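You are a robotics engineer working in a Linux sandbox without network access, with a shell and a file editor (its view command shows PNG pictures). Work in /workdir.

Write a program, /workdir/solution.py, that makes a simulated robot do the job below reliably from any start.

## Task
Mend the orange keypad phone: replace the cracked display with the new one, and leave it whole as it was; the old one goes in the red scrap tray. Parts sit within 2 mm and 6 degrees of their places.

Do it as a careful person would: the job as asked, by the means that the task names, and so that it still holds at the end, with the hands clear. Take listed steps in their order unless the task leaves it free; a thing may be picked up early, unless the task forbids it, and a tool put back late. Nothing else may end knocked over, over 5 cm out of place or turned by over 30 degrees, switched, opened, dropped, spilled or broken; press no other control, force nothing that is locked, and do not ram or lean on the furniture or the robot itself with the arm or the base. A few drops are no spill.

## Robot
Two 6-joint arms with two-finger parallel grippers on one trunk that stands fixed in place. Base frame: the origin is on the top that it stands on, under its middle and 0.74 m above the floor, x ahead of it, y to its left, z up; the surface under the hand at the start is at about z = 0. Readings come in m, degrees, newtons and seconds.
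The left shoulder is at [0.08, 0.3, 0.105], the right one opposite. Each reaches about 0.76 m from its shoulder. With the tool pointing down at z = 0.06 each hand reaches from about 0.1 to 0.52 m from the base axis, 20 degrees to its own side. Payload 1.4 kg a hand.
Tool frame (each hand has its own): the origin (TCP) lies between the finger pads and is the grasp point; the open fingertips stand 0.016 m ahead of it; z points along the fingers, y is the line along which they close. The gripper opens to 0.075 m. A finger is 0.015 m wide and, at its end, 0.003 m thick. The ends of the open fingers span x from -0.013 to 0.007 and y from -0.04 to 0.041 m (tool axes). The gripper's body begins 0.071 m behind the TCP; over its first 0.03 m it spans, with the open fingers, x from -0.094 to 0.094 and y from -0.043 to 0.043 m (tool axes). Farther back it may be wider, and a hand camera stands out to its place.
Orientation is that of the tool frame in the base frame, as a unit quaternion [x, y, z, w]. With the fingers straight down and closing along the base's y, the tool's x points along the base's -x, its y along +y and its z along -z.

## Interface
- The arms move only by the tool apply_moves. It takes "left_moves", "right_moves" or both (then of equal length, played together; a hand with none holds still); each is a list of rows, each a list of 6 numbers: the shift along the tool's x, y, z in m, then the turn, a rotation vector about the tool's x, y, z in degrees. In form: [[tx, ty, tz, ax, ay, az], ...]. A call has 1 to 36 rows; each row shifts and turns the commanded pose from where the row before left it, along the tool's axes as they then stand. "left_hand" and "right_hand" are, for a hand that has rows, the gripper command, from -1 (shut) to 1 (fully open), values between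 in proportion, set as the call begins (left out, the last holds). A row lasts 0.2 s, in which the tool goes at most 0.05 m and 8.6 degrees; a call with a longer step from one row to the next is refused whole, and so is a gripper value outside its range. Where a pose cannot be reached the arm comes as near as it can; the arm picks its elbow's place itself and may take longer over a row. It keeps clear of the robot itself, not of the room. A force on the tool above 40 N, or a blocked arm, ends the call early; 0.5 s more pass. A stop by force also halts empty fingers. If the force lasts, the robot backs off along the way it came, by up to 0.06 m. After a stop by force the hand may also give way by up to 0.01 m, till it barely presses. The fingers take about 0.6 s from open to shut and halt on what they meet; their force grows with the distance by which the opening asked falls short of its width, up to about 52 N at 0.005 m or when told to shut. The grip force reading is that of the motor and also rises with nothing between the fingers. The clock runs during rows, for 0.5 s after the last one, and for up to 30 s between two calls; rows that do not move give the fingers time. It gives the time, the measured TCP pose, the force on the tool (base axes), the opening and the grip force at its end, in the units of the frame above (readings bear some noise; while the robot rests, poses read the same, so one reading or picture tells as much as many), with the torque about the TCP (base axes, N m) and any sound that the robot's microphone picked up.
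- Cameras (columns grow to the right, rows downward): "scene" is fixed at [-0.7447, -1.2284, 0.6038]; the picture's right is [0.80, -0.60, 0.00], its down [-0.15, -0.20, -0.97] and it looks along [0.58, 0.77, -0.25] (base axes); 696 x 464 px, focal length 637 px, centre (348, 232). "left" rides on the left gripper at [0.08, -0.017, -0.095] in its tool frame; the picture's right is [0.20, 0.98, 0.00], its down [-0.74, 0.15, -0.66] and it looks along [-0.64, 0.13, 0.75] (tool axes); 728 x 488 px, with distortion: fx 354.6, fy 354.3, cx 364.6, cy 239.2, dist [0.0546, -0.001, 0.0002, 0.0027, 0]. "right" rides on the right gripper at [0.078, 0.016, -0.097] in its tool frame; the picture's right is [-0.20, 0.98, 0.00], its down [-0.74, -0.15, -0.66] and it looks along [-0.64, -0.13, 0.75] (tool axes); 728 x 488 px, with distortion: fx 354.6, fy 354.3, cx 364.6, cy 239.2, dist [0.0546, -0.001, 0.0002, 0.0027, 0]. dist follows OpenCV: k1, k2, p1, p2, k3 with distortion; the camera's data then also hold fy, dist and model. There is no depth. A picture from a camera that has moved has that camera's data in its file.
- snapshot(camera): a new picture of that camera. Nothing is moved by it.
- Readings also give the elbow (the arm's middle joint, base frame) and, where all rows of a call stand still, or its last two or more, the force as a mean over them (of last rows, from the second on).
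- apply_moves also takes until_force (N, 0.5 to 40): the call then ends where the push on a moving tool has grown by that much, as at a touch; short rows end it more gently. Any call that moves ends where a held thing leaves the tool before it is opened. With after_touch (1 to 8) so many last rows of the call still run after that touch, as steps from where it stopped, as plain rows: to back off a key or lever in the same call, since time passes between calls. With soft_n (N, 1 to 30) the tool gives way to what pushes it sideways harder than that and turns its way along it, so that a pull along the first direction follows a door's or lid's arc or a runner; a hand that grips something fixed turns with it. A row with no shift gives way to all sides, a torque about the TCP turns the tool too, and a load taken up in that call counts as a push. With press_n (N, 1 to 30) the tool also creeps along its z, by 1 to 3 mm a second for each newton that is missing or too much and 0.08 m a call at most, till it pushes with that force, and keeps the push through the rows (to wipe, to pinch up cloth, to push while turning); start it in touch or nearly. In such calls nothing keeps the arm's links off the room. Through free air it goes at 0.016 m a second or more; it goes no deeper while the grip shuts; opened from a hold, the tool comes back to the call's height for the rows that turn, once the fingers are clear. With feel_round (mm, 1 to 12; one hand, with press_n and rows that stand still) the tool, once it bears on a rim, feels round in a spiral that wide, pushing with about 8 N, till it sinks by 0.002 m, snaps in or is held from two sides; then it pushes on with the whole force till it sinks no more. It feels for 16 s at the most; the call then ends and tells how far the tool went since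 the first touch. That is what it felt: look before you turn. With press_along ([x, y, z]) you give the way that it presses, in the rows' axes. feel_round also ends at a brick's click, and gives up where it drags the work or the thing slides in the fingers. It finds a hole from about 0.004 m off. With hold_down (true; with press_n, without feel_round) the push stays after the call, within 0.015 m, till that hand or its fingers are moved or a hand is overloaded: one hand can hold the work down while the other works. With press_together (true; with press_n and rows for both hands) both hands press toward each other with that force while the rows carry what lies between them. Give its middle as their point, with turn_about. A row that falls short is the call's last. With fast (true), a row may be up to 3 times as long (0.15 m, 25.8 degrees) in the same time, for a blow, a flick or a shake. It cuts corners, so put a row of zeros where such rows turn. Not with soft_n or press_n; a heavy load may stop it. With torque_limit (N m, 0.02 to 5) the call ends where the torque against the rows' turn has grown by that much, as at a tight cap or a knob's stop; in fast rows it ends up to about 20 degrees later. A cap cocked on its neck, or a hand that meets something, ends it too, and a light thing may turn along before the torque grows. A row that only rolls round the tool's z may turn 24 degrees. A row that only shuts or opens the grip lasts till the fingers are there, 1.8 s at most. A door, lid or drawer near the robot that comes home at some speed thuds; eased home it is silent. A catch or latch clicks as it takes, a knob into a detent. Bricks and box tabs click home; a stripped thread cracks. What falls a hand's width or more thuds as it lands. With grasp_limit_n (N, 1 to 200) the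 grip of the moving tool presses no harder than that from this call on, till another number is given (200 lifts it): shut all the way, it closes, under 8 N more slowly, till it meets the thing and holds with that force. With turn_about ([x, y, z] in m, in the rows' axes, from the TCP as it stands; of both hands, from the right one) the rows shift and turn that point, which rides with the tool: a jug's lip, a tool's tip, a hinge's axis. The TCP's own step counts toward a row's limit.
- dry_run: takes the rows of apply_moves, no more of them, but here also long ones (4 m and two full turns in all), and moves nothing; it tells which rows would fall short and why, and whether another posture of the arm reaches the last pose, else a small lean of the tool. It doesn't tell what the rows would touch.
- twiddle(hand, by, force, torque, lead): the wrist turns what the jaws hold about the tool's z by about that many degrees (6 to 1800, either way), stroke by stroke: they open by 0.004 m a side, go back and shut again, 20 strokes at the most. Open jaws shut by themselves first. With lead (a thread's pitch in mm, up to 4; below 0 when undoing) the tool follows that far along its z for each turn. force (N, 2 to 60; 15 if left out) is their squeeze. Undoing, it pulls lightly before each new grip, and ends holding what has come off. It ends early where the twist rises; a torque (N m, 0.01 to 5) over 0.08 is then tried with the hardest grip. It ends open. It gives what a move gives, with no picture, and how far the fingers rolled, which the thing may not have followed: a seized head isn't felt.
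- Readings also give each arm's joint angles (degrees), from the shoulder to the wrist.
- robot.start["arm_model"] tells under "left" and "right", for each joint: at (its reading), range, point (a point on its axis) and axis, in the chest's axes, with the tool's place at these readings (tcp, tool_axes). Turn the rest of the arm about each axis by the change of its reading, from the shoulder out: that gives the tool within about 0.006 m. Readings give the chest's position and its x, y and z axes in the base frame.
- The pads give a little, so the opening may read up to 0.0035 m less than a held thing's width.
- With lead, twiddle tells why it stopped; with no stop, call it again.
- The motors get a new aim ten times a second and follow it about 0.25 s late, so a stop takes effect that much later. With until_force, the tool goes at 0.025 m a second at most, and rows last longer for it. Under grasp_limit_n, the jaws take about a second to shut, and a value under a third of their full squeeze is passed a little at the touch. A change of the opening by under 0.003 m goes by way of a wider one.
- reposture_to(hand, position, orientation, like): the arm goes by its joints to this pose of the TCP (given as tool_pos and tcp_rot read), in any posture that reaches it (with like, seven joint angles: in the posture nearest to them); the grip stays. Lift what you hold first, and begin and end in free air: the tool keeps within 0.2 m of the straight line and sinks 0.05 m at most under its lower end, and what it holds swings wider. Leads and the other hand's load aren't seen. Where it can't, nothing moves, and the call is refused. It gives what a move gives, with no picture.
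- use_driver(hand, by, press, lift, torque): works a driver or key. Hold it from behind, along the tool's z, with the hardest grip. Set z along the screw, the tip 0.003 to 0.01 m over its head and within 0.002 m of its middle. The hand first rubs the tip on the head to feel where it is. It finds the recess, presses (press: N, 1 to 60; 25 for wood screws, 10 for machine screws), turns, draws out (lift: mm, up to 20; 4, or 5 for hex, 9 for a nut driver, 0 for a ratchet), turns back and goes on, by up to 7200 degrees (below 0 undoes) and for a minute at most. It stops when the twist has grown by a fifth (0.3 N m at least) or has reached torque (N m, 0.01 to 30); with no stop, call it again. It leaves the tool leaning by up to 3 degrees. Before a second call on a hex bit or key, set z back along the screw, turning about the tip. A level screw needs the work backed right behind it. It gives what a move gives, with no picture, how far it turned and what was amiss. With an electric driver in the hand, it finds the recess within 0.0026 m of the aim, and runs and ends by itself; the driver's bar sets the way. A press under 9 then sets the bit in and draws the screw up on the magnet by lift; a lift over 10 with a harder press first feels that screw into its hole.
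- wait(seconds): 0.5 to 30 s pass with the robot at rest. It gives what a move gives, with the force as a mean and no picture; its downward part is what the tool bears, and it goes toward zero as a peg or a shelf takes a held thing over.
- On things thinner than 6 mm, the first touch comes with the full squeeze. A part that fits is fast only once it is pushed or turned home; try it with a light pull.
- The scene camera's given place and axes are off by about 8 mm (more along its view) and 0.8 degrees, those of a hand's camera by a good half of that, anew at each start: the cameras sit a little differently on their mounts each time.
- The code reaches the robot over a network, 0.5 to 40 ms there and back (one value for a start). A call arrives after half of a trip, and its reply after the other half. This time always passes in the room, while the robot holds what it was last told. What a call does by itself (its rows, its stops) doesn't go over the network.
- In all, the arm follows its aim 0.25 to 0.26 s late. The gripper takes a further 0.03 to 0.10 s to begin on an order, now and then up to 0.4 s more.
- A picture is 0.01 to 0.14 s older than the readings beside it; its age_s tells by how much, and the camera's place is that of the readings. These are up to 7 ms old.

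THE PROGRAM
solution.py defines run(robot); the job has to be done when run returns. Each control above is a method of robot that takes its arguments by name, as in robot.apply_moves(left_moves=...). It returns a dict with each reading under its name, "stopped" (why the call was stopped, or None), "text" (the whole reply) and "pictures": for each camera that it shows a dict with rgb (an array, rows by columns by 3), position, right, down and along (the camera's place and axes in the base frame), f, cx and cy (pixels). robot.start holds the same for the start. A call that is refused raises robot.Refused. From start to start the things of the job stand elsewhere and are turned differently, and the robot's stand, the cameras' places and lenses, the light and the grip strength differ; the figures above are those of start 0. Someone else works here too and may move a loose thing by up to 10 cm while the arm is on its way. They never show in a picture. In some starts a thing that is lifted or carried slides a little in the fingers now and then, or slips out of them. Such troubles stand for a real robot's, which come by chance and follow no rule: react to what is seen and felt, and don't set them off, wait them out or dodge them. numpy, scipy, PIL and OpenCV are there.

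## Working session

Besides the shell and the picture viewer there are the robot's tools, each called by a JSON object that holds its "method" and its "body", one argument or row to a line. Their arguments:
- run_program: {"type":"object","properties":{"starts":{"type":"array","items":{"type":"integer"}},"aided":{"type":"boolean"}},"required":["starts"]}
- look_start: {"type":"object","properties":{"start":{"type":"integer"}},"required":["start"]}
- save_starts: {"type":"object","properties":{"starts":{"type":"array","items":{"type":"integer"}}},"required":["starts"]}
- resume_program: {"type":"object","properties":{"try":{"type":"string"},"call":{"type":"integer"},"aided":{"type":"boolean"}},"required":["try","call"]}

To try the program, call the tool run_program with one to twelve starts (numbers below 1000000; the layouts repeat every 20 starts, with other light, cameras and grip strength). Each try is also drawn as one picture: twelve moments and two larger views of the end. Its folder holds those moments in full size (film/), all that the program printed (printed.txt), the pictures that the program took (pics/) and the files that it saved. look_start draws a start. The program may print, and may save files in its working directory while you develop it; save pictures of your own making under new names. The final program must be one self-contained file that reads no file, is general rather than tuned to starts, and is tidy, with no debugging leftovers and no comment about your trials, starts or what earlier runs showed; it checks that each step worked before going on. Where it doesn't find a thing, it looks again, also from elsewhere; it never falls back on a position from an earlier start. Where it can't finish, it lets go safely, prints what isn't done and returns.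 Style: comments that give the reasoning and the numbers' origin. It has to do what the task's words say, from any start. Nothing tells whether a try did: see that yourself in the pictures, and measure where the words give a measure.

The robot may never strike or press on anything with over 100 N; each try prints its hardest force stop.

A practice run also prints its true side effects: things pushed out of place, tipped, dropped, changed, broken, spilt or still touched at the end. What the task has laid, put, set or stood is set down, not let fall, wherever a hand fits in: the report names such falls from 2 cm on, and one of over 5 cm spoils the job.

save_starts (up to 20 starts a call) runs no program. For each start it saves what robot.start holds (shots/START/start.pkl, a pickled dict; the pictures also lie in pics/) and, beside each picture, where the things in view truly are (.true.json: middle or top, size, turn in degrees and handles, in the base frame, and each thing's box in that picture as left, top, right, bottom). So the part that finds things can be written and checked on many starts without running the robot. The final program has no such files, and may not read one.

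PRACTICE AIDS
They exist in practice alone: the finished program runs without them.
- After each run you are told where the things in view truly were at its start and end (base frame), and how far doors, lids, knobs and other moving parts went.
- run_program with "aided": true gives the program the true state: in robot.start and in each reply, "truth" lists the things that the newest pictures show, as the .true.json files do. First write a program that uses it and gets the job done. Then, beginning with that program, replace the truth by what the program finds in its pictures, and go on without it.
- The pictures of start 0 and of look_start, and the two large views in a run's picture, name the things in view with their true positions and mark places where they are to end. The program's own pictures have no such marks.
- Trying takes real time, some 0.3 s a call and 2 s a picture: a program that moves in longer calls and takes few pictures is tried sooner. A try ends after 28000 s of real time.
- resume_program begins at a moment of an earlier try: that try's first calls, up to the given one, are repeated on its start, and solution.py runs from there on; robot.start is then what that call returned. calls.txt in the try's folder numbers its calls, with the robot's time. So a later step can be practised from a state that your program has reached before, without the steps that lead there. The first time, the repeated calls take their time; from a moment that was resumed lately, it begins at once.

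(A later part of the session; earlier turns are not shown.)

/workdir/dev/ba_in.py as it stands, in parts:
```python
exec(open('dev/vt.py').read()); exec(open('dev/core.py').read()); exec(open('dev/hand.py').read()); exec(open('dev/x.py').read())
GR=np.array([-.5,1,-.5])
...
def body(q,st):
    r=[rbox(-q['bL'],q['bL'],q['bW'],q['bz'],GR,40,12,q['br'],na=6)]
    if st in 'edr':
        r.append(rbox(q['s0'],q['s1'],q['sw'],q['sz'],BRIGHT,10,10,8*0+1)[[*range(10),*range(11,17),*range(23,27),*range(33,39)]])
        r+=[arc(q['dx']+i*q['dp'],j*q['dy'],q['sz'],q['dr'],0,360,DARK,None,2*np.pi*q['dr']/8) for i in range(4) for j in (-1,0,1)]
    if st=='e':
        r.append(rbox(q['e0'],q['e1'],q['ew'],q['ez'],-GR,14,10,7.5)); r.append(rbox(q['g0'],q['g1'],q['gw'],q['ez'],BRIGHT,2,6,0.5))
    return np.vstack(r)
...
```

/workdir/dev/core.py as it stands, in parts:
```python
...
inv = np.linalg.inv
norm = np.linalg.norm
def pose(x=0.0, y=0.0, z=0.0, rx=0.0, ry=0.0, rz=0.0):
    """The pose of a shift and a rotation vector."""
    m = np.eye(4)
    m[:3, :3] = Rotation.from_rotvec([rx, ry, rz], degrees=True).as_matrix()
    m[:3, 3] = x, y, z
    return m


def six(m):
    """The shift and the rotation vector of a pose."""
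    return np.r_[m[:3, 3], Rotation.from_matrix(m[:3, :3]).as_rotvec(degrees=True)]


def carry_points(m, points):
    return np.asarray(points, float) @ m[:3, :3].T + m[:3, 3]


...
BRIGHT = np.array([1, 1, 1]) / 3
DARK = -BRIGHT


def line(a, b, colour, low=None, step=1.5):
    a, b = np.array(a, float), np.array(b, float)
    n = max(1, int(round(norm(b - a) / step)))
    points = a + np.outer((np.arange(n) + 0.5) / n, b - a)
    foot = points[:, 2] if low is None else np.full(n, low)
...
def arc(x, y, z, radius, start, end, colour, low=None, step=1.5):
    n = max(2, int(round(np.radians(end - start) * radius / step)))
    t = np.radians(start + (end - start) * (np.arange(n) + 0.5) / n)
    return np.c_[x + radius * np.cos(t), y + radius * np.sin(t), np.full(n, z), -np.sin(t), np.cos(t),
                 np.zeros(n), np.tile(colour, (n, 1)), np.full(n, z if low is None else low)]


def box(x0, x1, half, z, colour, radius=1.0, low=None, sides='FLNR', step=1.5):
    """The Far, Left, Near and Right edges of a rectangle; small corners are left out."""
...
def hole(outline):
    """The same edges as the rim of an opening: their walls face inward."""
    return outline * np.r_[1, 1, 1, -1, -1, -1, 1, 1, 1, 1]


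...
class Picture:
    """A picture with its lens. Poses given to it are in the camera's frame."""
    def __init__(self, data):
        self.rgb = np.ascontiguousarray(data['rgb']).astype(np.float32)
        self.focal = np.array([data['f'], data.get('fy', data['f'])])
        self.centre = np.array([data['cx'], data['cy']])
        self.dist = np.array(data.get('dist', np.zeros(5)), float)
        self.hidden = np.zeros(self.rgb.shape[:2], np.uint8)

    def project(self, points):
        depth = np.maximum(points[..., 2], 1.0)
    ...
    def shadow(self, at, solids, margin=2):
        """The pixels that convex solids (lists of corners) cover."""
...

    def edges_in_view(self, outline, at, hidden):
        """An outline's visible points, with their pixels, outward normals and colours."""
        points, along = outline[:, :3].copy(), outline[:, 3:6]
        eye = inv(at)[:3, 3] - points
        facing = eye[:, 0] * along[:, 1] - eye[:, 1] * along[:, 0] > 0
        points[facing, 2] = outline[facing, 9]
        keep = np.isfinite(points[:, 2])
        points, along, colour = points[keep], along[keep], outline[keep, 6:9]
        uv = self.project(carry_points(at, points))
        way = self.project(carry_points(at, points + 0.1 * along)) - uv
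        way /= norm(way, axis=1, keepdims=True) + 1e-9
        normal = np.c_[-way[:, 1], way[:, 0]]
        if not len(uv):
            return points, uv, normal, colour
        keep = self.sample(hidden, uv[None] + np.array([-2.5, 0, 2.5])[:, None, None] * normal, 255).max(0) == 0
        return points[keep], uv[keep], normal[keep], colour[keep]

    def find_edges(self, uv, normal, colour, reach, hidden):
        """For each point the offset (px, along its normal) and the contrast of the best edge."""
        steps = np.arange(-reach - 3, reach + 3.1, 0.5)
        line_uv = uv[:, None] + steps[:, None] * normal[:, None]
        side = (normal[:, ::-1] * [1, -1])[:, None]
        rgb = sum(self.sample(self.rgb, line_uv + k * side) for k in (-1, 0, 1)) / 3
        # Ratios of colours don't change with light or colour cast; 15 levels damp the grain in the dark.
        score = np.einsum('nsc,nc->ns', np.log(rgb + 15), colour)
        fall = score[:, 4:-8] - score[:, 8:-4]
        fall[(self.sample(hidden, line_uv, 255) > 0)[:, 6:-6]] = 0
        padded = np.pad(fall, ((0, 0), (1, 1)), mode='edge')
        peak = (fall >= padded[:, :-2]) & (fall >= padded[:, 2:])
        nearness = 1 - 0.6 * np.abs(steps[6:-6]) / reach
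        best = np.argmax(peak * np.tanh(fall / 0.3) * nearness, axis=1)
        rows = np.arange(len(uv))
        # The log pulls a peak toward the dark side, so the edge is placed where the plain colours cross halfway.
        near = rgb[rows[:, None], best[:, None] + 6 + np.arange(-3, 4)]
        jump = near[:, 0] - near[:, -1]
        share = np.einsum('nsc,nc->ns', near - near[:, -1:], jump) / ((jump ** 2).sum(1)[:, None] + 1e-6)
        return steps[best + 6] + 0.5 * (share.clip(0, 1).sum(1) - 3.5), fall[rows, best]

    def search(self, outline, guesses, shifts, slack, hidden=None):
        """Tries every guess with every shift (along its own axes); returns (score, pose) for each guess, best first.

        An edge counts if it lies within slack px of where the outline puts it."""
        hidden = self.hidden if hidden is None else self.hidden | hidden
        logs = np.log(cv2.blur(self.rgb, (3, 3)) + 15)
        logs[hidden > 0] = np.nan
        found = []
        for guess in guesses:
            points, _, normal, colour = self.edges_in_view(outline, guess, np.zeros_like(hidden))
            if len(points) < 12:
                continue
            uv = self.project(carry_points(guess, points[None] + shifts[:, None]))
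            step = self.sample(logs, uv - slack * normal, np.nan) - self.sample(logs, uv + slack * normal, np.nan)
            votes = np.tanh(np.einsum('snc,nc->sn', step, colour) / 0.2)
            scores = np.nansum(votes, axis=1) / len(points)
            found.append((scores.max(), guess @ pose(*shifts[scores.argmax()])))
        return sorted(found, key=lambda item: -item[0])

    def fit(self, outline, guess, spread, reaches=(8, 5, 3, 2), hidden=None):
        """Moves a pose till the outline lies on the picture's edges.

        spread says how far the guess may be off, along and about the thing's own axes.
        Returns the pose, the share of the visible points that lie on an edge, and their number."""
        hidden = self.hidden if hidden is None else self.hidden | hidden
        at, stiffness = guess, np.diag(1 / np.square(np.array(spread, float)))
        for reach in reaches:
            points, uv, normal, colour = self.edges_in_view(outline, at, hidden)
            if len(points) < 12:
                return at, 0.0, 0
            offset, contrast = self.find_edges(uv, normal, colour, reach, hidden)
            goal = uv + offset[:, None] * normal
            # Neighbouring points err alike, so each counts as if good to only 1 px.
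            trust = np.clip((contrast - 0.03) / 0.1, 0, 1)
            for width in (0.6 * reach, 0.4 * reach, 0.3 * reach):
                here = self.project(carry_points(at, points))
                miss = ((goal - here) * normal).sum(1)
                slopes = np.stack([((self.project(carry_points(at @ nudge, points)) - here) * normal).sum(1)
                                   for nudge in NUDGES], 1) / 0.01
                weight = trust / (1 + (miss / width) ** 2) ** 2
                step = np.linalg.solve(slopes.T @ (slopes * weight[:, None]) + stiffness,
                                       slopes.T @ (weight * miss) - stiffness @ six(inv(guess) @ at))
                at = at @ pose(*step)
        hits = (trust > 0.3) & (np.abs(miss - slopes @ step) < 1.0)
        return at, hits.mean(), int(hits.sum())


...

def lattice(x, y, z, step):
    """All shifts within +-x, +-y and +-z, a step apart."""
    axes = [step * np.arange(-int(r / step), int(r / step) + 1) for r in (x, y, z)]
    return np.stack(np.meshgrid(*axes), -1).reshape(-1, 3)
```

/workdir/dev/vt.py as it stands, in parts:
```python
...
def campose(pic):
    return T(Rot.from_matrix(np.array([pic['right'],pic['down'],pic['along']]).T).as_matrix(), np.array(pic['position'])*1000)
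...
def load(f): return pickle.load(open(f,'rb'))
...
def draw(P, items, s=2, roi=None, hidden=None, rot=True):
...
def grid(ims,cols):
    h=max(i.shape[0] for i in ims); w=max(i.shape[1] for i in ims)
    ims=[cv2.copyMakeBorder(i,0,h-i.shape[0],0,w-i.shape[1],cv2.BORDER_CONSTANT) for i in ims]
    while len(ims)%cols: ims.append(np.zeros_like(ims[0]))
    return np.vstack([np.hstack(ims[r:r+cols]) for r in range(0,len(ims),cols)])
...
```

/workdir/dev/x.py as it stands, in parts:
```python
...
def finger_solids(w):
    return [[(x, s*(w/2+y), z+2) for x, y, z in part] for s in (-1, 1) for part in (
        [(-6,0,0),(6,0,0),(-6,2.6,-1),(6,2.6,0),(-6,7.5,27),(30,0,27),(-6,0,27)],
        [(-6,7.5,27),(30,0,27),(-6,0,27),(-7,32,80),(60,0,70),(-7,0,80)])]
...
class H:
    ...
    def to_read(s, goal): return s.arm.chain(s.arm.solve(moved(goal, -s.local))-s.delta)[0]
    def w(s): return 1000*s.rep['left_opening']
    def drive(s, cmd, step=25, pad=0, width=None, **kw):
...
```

View /workdir/v/m.jpg

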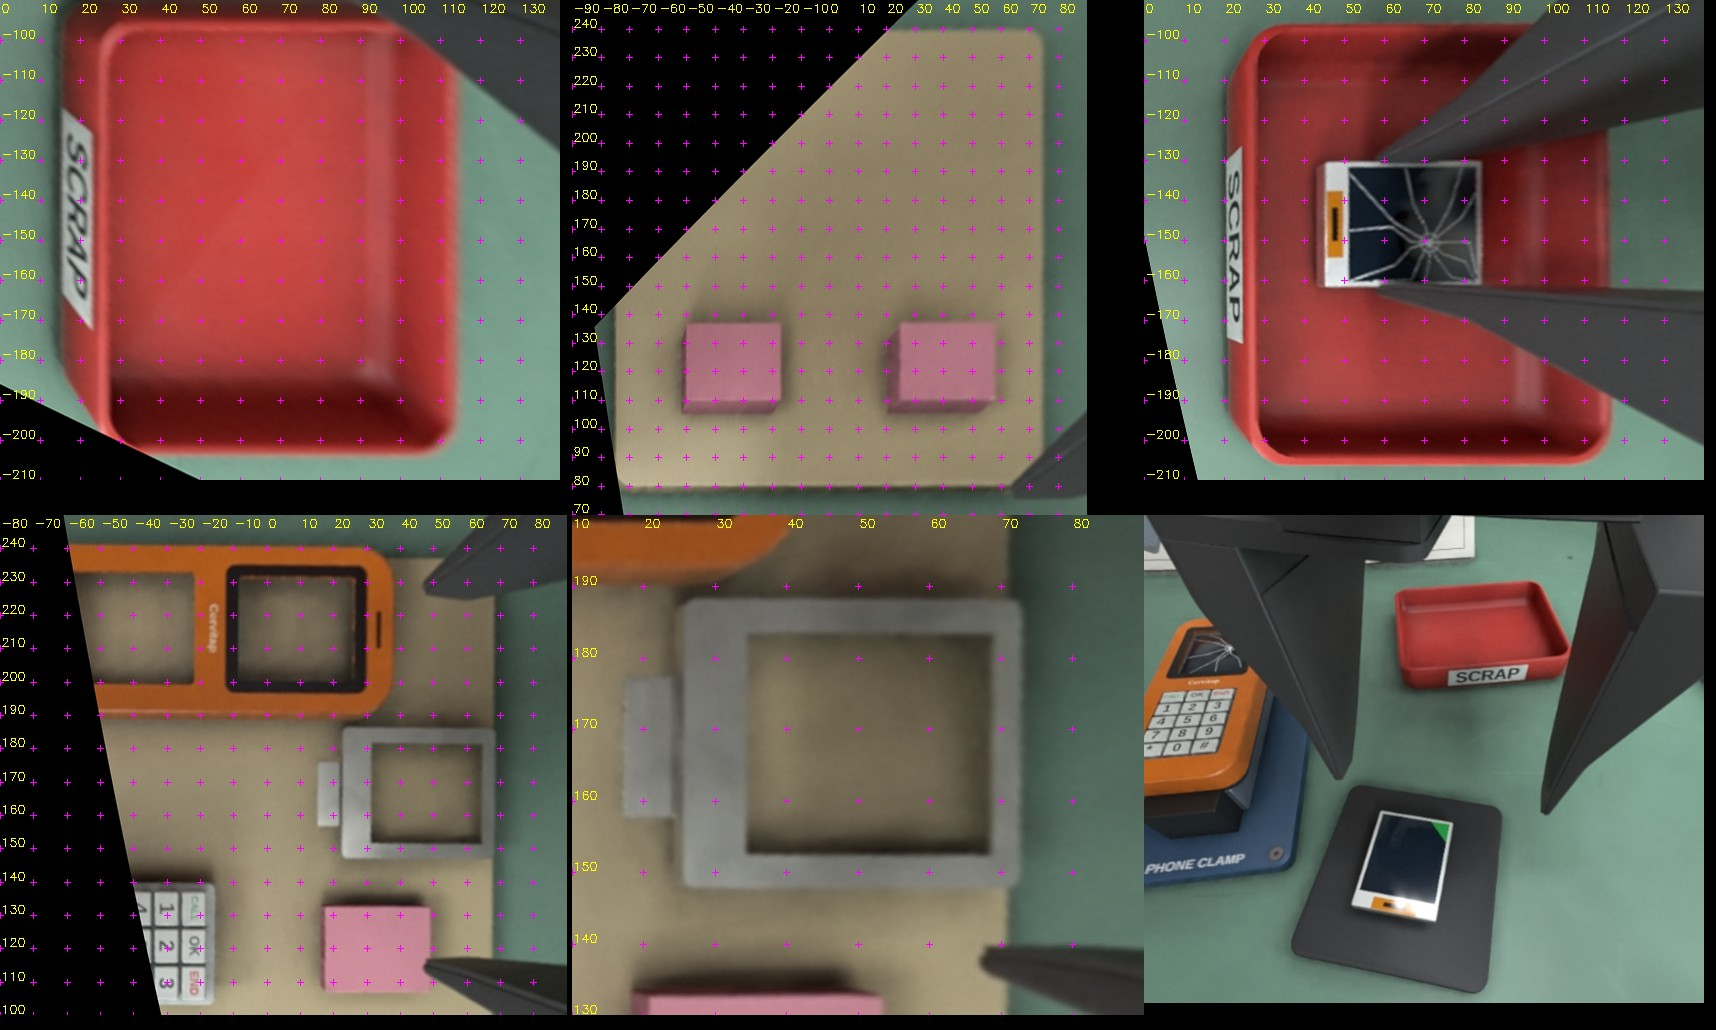

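```bash
cd /workdir; mkdir -p dev/old; cp dev/core.py dev/hand.py dev/x.py dev/old/; python3 - <<'E'
s=open('dev/core.py').read()
a=s.index("    def search(self"); b=s.index("    def fit(self")
s=s[:a]+'''    def votes(self, colour, slack):
        """For 16 directions, a map of how well an edge of that colour within slack px faces that way."""
        key = (*colour, slack)
        if key not in self.maps:
            logs = np.log(cv2.GaussianBlur(self.rgb, (0, 0), 0.8) + 15)
            slopes = np.stack([cv2.Sobel(logs, -1, *order) / 8 for order in ((1, 0), (0, 1))])
            if colour.any():
                gx, gy = slopes @ colour.astype(np.float32)
            else:
                gx, gy = np.take_along_axis(slopes, np.square(slopes).sum(0).argmax(2)[None, ..., None], 3)[..., 0]
            # A slope of 0.035 a pixel, about three times the grain's, counts half.
            power = (gx * gx + gy * gy) * (self.hidden == 0)
            strength, facing = power / (power + 0.035 ** 2), sector(-gx, -gy)
            disc = cv2.getStructuringElement(cv2.MORPH_ELLIPSE, (2 * slack + 1,) * 2)
            maps = np.stack([cv2.dilate(strength * (facing == k), disc) for k in range(16)])
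            if not colour.any():
                maps = np.maximum(maps, np.roll(maps, 8, 0))
            maps = np.maximum(maps, 0.8 * np.maximum(np.roll(maps, 1, 0), np.roll(maps, -1, 0)))
            # Clutter has edges in all directions: less the mean, it scores nothing.
            self.maps[key] = np.pad((100 * (maps - maps.mean(0))).astype(np.int8), ((0, 0), (1, 1), (1, 1)))
        return self.maps[key]

    def search(self, outline, guesses, shifts, slack):
        """Tries every guess with every shift along its own axes; gives the best pose of each guess, best first."""
        colours = np.unique(outline[:, 6:9], axis=0)
        maps = np.stack([self.votes(colour, slack) for colour in colours])
        rows, columns = maps.shape[2:]
        found = []
        for guess in guesses:
            points, uv, normal, colour = self.edges_in_view(outline, guess)
            slopes = np.stack([self.project(carry_points(guess, points + axis)) - uv for axis in np.eye(3)])
            u = np.clip(uv[:, 0] + 1.5 + shifts @ slopes[..., 0], 0, columns - 1).astype(int)
            v = np.clip(uv[:, 1] + 1.5 + shifts @ slopes[..., 1], 0, rows - 1).astype(int)
            layer = 16 * norm(colour[:, None] - colours, axis=2).argmin(1) + sector(*normal.T)
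            scores = maps.take((layer * rows + v) * columns + u).mean(1)
            found.append((scores.max(), guess @ pose(*shifts[scores.argmax()])))
        return [at for _, at in sorted(found, key=lambda item: -item[0])]

'''+s[b:]
s=s.replace('''    def edges_in_view(self, outline, at, hidden):
        """An outline's visible points, with their pixels, outward normals and colours."""''','''    def edges_in_view(self, outline, at, hidden=None):
        """An outline's points (with a mask, the visible ones), with their pixels, outward normals and colours."""''')
s=s.replace("        if not len(uv):\n","        if hidden is None:\n")
s=s.replace('''        self.hidden = np.zeros(self.rgb.shape[:2], np.uint8)
''','''        self.hidden = np.zeros(self.rgb.shape[:2], np.uint8)
        self.maps = {}
''')
s=s.replace('''        score = np.einsum('nsc,nc->ns', np.log(rgb + 15), colour)
        fall = score[:, 4:-8] - score[:, 8:-4]
''','''        logs = np.log(rgb + 15)
        change = logs[:, 4:-8] - logs[:, 8:-4]
        fall = np.where(colour.any(1)[:, None], np.einsum('nsc,nc->ns', change, colour), np.abs(change).max(2))
''')
s=s.replace('''DARK = -BRIGHT
''','''DARK = -BRIGHT
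ORANGE = np.array([1.0, 0, -1])
RED = np.array([1.0, -1, 0])
GREEN = np.array([-0.5, 1, -0.5])
BLUE = np.array([0.0, -1, 1])
ANY = np.zeros(3)       # any change counts: for grey things, which may be lighter or darker than the ground
''')
s=s.replace('''def lattice(''','''def sector(x, y):
    """Which of 16 directions a vector is nearest to."""
    return np.round(np.arctan2(y, x) * 8 / np.pi).astype(int) % 16


def lattice(''')
open('dev/core.py','w').write(s)
E
cat > dev/things.py <<'E'


# ------------------------------------------------------------------ the things
# The sizes are the things' own, measured in calibrated pictures to about 0.2 mm. Each thing's origin is
# the middle of its foot; x runs along the phone from the keypad to the display.

def shifted(outline, x=0.0, y=0.0, z=0.0):
    return outline + np.r_[x, y, z, np.zeros(6), z]


def block(x0, x1, y0, y1, z0, z1):
    return [(x, y, z) for x in (x0, x1) for y in (y0, y1) for z in (z0, z1)]


class Thing:
    """What a thing looks like, its size, and the heights at which its foot may lie."""

    def __init__(self, name, size, outline, level=0.0):
        self.name, self.outline, self.level = name, np.vstack(outline), level
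        self.length, self.width, self.height = size
        self.solids = [block(-self.length / 2, self.length / 2, -self.width / 2, self.width / 2, 0, self.height)]


class Part(Thing):
    """A part of the phone. It lies loose between guides or snaps on; its seat is given in the phone's frame."""

    def __init__(self, name, size, outline, seat, snaps):
        super().__init__(name, size, outline, level=7.0)
        self.seat, self.snaps = pose(seat[0], 0, seat[1]), snaps


KEYS = np.vstack([shifted(box(-3.39, 3.39, 4.86, 6.29, BRIGHT, 1.2, np.nan), 7.914 * i, 10.867 * j)
                  for i in range(-2, 3) for j in (-1, 0, 1)])
SHELL = [box(-56, 56, 24.97, 9.65, ORANGE, 11.46, 0, step=2), box(5.69, 47.06, 18.7, 10.3, -ORANGE, 2.5)]
SCREEN = [box(-21, 21, 16.98, 3.9, BRIGHT, 1.5, 0), box(-14.64, 19.62, 15.38, 3.62, DARK),
          box(-20.49, -16.39, 8.85, 3.9, ORANGE, 0.6, step=0.7)]

COVER = Part('front cover', (112, 50, 10.3), SHELL + [hole(box(-44.6, -3.5, 16.5, 10.3, ORANGE, 2, 8.8, step=2))],
             seat=(0, 30.7), snaps=True)
COVER.solids = [block(-56, -44, -25, 25, 0, 10.3), block(-4, 56, -25, 25, 0, 10.3),
                block(-56, 56, 16.5, 25, 0, 10.3), block(-56, 56, -25, -16.5, 0, 10.3)]
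MAT = Part('key mat', (44, 36, 6.5), [box(-22, 22, 18.05, 3.17, ANY, 3, 0), KEYS], seat=(-24.05, 34.96), snaps=False)
RETAINER = Part('retainer', (46.8, 40.3, 4.7),
                [box(-23.39, 23.39, 20.15, 4.67, ANY, 2, 0), hole(box(-14.76, 19.44, 15.31, 4.67, ANY, 1, 4.17)),
                 box(-30.43, -25, 10.23, 0.2, ANY, 1, sides='LNR', step=1)], seat=(24.28, 34.43), snaps=True)
RETAINER.solids.append(block(-31, -23, -10.3, 10.3, 0, 1))
OLD = Part('cracked display', (42, 34, 3.9), SCREEN, seat=(24.05, 34.49), snaps=False)
NEW = Part('new display', (42, 34, 3.9), SCREEN, seat=(24.05, 34.49), snaps=False)

# The phone's frame is that of its clamp: a blue plate with four screws, which bears the green body.
PLATE = np.vstack([box(-84.6, 84.6, 39.67, 7.6, BLUE, 5, 0.85, step=2.5)] +
                  [arc(78.86 * i, 33.97 * j, 9.14, 3, 0, 360, BRIGHT, step=1.8) for i in (-1, 1) for j in (-1, 1)])
BODY = np.vstack([box(-53.5, 53.5, 22.47, 34, GREEN, 8.9, step=2)] +
                 [arc(9 * i - 40.5, 11 * j, 34.63, 2.68, 0, 360, DARK, step=2) for i in range(4) for j in (-1, 0, 1)])
PHONE = Thing('orange phone', (112, 50, 41), [shifted(np.vstack(SHELL), z=30.7), PLATE])

TRAY = Thing('scrap tray', (90, 110, 20), [box(-45, 45, 55, 20, RED, 12, 0, step=2.5)])
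BOARD = Thing('parts board', (150, 160, 14),
              [box(-75, 75, 80, 6, ORANGE, 6, 0, step=4)] +
              [shifted(box(-16, 16, 13, 14, -GREEN, 1.5, 6), x, -41) for x in (-35, 35)])
E
cat > dev/findf.py <<'E'
def spot(picture, thing, eye, centres, reach, yaws, keep=5):
    """eye: camera <- world. Returns list of (share, hits fraction, world pose)."""
    thin = thing.outline[::max(1, len(thing.outline) // 110)]
    guesses = [eye @ c @ pose(rz=a) for c in centres for a in yaws]
    out, tried = [], []
    for at in picture.search(thin, guesses, lattice(reach, reach, 0, 3), 4):
        if any(norm(six(inv(t) @ at) * [1, 1, 1, 0, 0, 0.4]) < 7 for t in tried): continue
        tried.append(at)
        at = picture.search(thing.outline, [at @ pose(rz=a) for a in range(-6, 7, 2)], lattice(9, 9, 6, 1.5), 2)[0]
        at, share, hits = picture.fit(thing.outline, at, (3, 3, 6, 1.5, 1.5, 3), (5, 3, 2))
        out.append((share, hits / len(thing.outline), inv(eye) @ at))
        if len(tried) == keep: break
    return sorted(out, key=lambda o: -o[0] * o[1])
def tiles(picture, eye, level):
    g = lattice(600, 600, 0, 50) + [0, 0, level]; p = carry_points(eye, g); uv = picture.project(p)
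    ok = (p[:, 2] > 60) & (norm(p, axis=1) < 380) & (np.abs(uv - picture.centre) < picture.centre + 20).all(1) & (g[:, 0] > 40)
    return [pose(*c) for c in g[ok]]
E
cat > dev/t_find.py <<'E'
import time,sys
exec(open('dev/core.py').read()); exec(open('dev/hand.py').read()); exec(open('dev/things.py').read()); exec(open('dev/findf.py').read())
s=open('dev/x.py').read(); exec(s[:s.index('OR = np')]); _i=inv; exec(open('dev/vt.py').read())
np.set_printoptions(precision=1,suppress=True)
GC = pose(-78.8,-17,110.6); GC[:3,:3] = Rotation.from_matrix(np.array([[-0.20,0.98,0],[0.74,0.15,0.66],[0.64,0.13,-0.75]]).T).as_matrix()
def test(f, things, full=False):
    d=load(f); P=Picture(d['pic']); w=1000*d['last']['left_opening'] if 'left_opening' in d['last'] else 75
    CG=d.get('CG',inv(GC)); P.hidden=P.shadow(CG,finger_solids(w),3); eye=CG@inv(d['at']) if 'at' in d else inv(campose(d['pic']))
    items=[]
    for th in things:
        t=time.time(); T=tiles(P,eye,th.level); r=spot(P,th,eye,T,27,range(0,360,8) if full or th is TRAY else range(-40,41,8))
        print(f[5:-4],th.name,len(T),'%.1fs'%(time.time()-t),' | '.join('%.2f %.2f %s'%(a,b,six(c)[[0,1,2,5]]) for a,b,c in r[:2]))
        if r[0][0]>0.5: items.append((th.outline,eye@r[0][2]))
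    return draw(P,items,0.75)
if __name__=='__main__':
    ims=[test('runs/005_start%d/s1.pkl'%s,[PHONE,BOARD,TRAY]) for s in (0,1,5,8,11,18)]
    ims+=[test('runs/009_start2/q1.pkl',[COVER,MAT,RETAINER],True),test('runs/004_start2/d1.pkl',[NEW,TRAY],True),test('runs/009_start2/d_laid.pkl',[OLD,TRAY],True)]
    cv2.imwrite('v/m.jpg',grid(ims,3),[1,90])
E
python3 dev/t_find.py
```

```text
005_start0/s1 orange phone 45 1.7s 0.28 0.19 [246.8 189.   -1.6  -0.3] | 0.21 0.13 [441.7 200.8  -3.1 -28.8]
005_start0/s1 parts board 45 1.0s 0.96 0.49 [198.  349.5  -4.6   0.6] | 0.94 0.48 [198.  349.6  -4.5   0.5]
005_start0/s1 scrap tray 45 2.4s 0.66 0.44 [219.6 359.1   1.8 180. ] | 0.65 0.43 [220.7 361.4  -1.   -0.1]
005_start1/s1 orange phone 44 1.4s 0.89 0.75 [295.3 339.3   6.1  -0. ] | 0.55 0.44 [305.8 339.3   5.5  -0.2]
005_start1/s1 parts board 44 0.8s 0.51 0.41 [294.3 497.3   3.    1.6] | 0.66 0.29 [228.2 506.    1.4  -2.3]
005_start1/s1 scrap tray 44 2.0s 0.97 0.86 [350.4 193.7   2.3 167.6] | 0.96 0.85 [350.6 193.7   2.1 -12.1]
005_start5/s1 orange phone 44 1.4s 0.40 0.24 [418.4 181.9  -6.5  -2.3] | 0.28 0.25 [442.9 320.   -9.1 -14.3]
005_start5/s1 parts board 44 0.8s 0.93 0.43 [194.  392.4   3.7   3.5] | 0.92 0.43 [194.  392.4   3.8   3.5]
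005_start5/s1 scrap tray 44 2.0s 0.92 0.47 [282.2  79.   -6.6   3.6] | 0.90 0.45 [ 281.9   79.2   -6.2 -176.4]
005_start8/s1 orange phone 45 1.5s 0.87 0.69 [253.2 291.1   9.3  -3.1] | 0.87 0.69 [253.3 291.1   9.   -3.1]
005_start8/s1 parts board 45 0.9s 0.76 0.60 [262.1 451.5   7.5  -4.1] | 0.75 0.59 [261.5 452.    8.7  -3.4]
005_start8/s1 scrap tray 45 2.0s 0.97 0.84 [312.3 166.4   4.   67.4] | 0.96 0.83 [ 312.3  166.4    4.  -112.5]
005_start11/s1 orange phone 44 1.3s 0.96 0.67 [261.2 178.2   3.8   1.6] | 0.94 0.66 [261.  178.2   4.    1.5]
005_start11/s1 parts board 44 0.7s 0.77 0.65 [259.  338.7  -2.8   2.2] | 0.75 0.61 [256.  337.2   0.3   1.4]
005_start11/s1 scrap tray 44 1.7s 0.85 0.46 [340.6  23.7   2.5   2.9] | 0.69 0.40 [336.   29.3  -3.5 -88. ]
005_start18/s1 orange phone 46 1.2s 0.83 0.67 [306.3 342.2   2.9   2. ] | 0.62 0.49 [309.4 342.9   1.6   2.8]
005_start18/s1 parts board 46 0.7s 0.82 0.67 [301.8 504.1   1.1   1. ] | 0.81 0.67 [301.9 504.3   0.9   1. ]
005_start18/s1 scrap tray 46 1.7s 0.99 0.99 [366.3 247.4   0.7 -87. ] | 0.98 0.98 [366.3 247.3   0.7  93. ]
009_start2/q1 front cover 59 2.6s 0.91 0.73 [256.7 406.3   9.1  -0.5] | 0.60 0.52 [308.8 404.5   9.6 178.7]
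009_start2/q1 key mat 59 1.6s 0.47 0.30 [284.3 411.1  11.4 -90.3] | 0.44 0.28 [284.8 408.4   6.5  -0.6]
009_start2/q1 retainer 59 3.0s 0.95 0.95 [321.7 357.3   9.6  -0.6] | 0.79 0.79 [286.3 410.6   3.9 178.8]
004_start2/d1 new display 55 2.2s 0.84 0.84 [169.5 107.9  23.  -16. ] | 0.50 0.50 [ 183.9  109.8   -1.6 -107.1]
004_start2/d1 scrap tray 55 2.0s 0.94 0.86 [335.1  53.1  -5.    0.2] | 0.94 0.86 [ 334.9   53.1   -4.9 -179.6]
009_start2/d_laid cracked display 53 2.3s 0.88 0.88 [344.2  45.1   9.5  -0.1] | 0.67 0.67 [349.   45.1   9.6 180. ]
009_start2/d_laid scrap tray 54 2.3s 0.85 0.72 [344.2  39.4   3.6  -0.2] | 0.65 0.55 [347.1  38.9   2.4 178.5]
```

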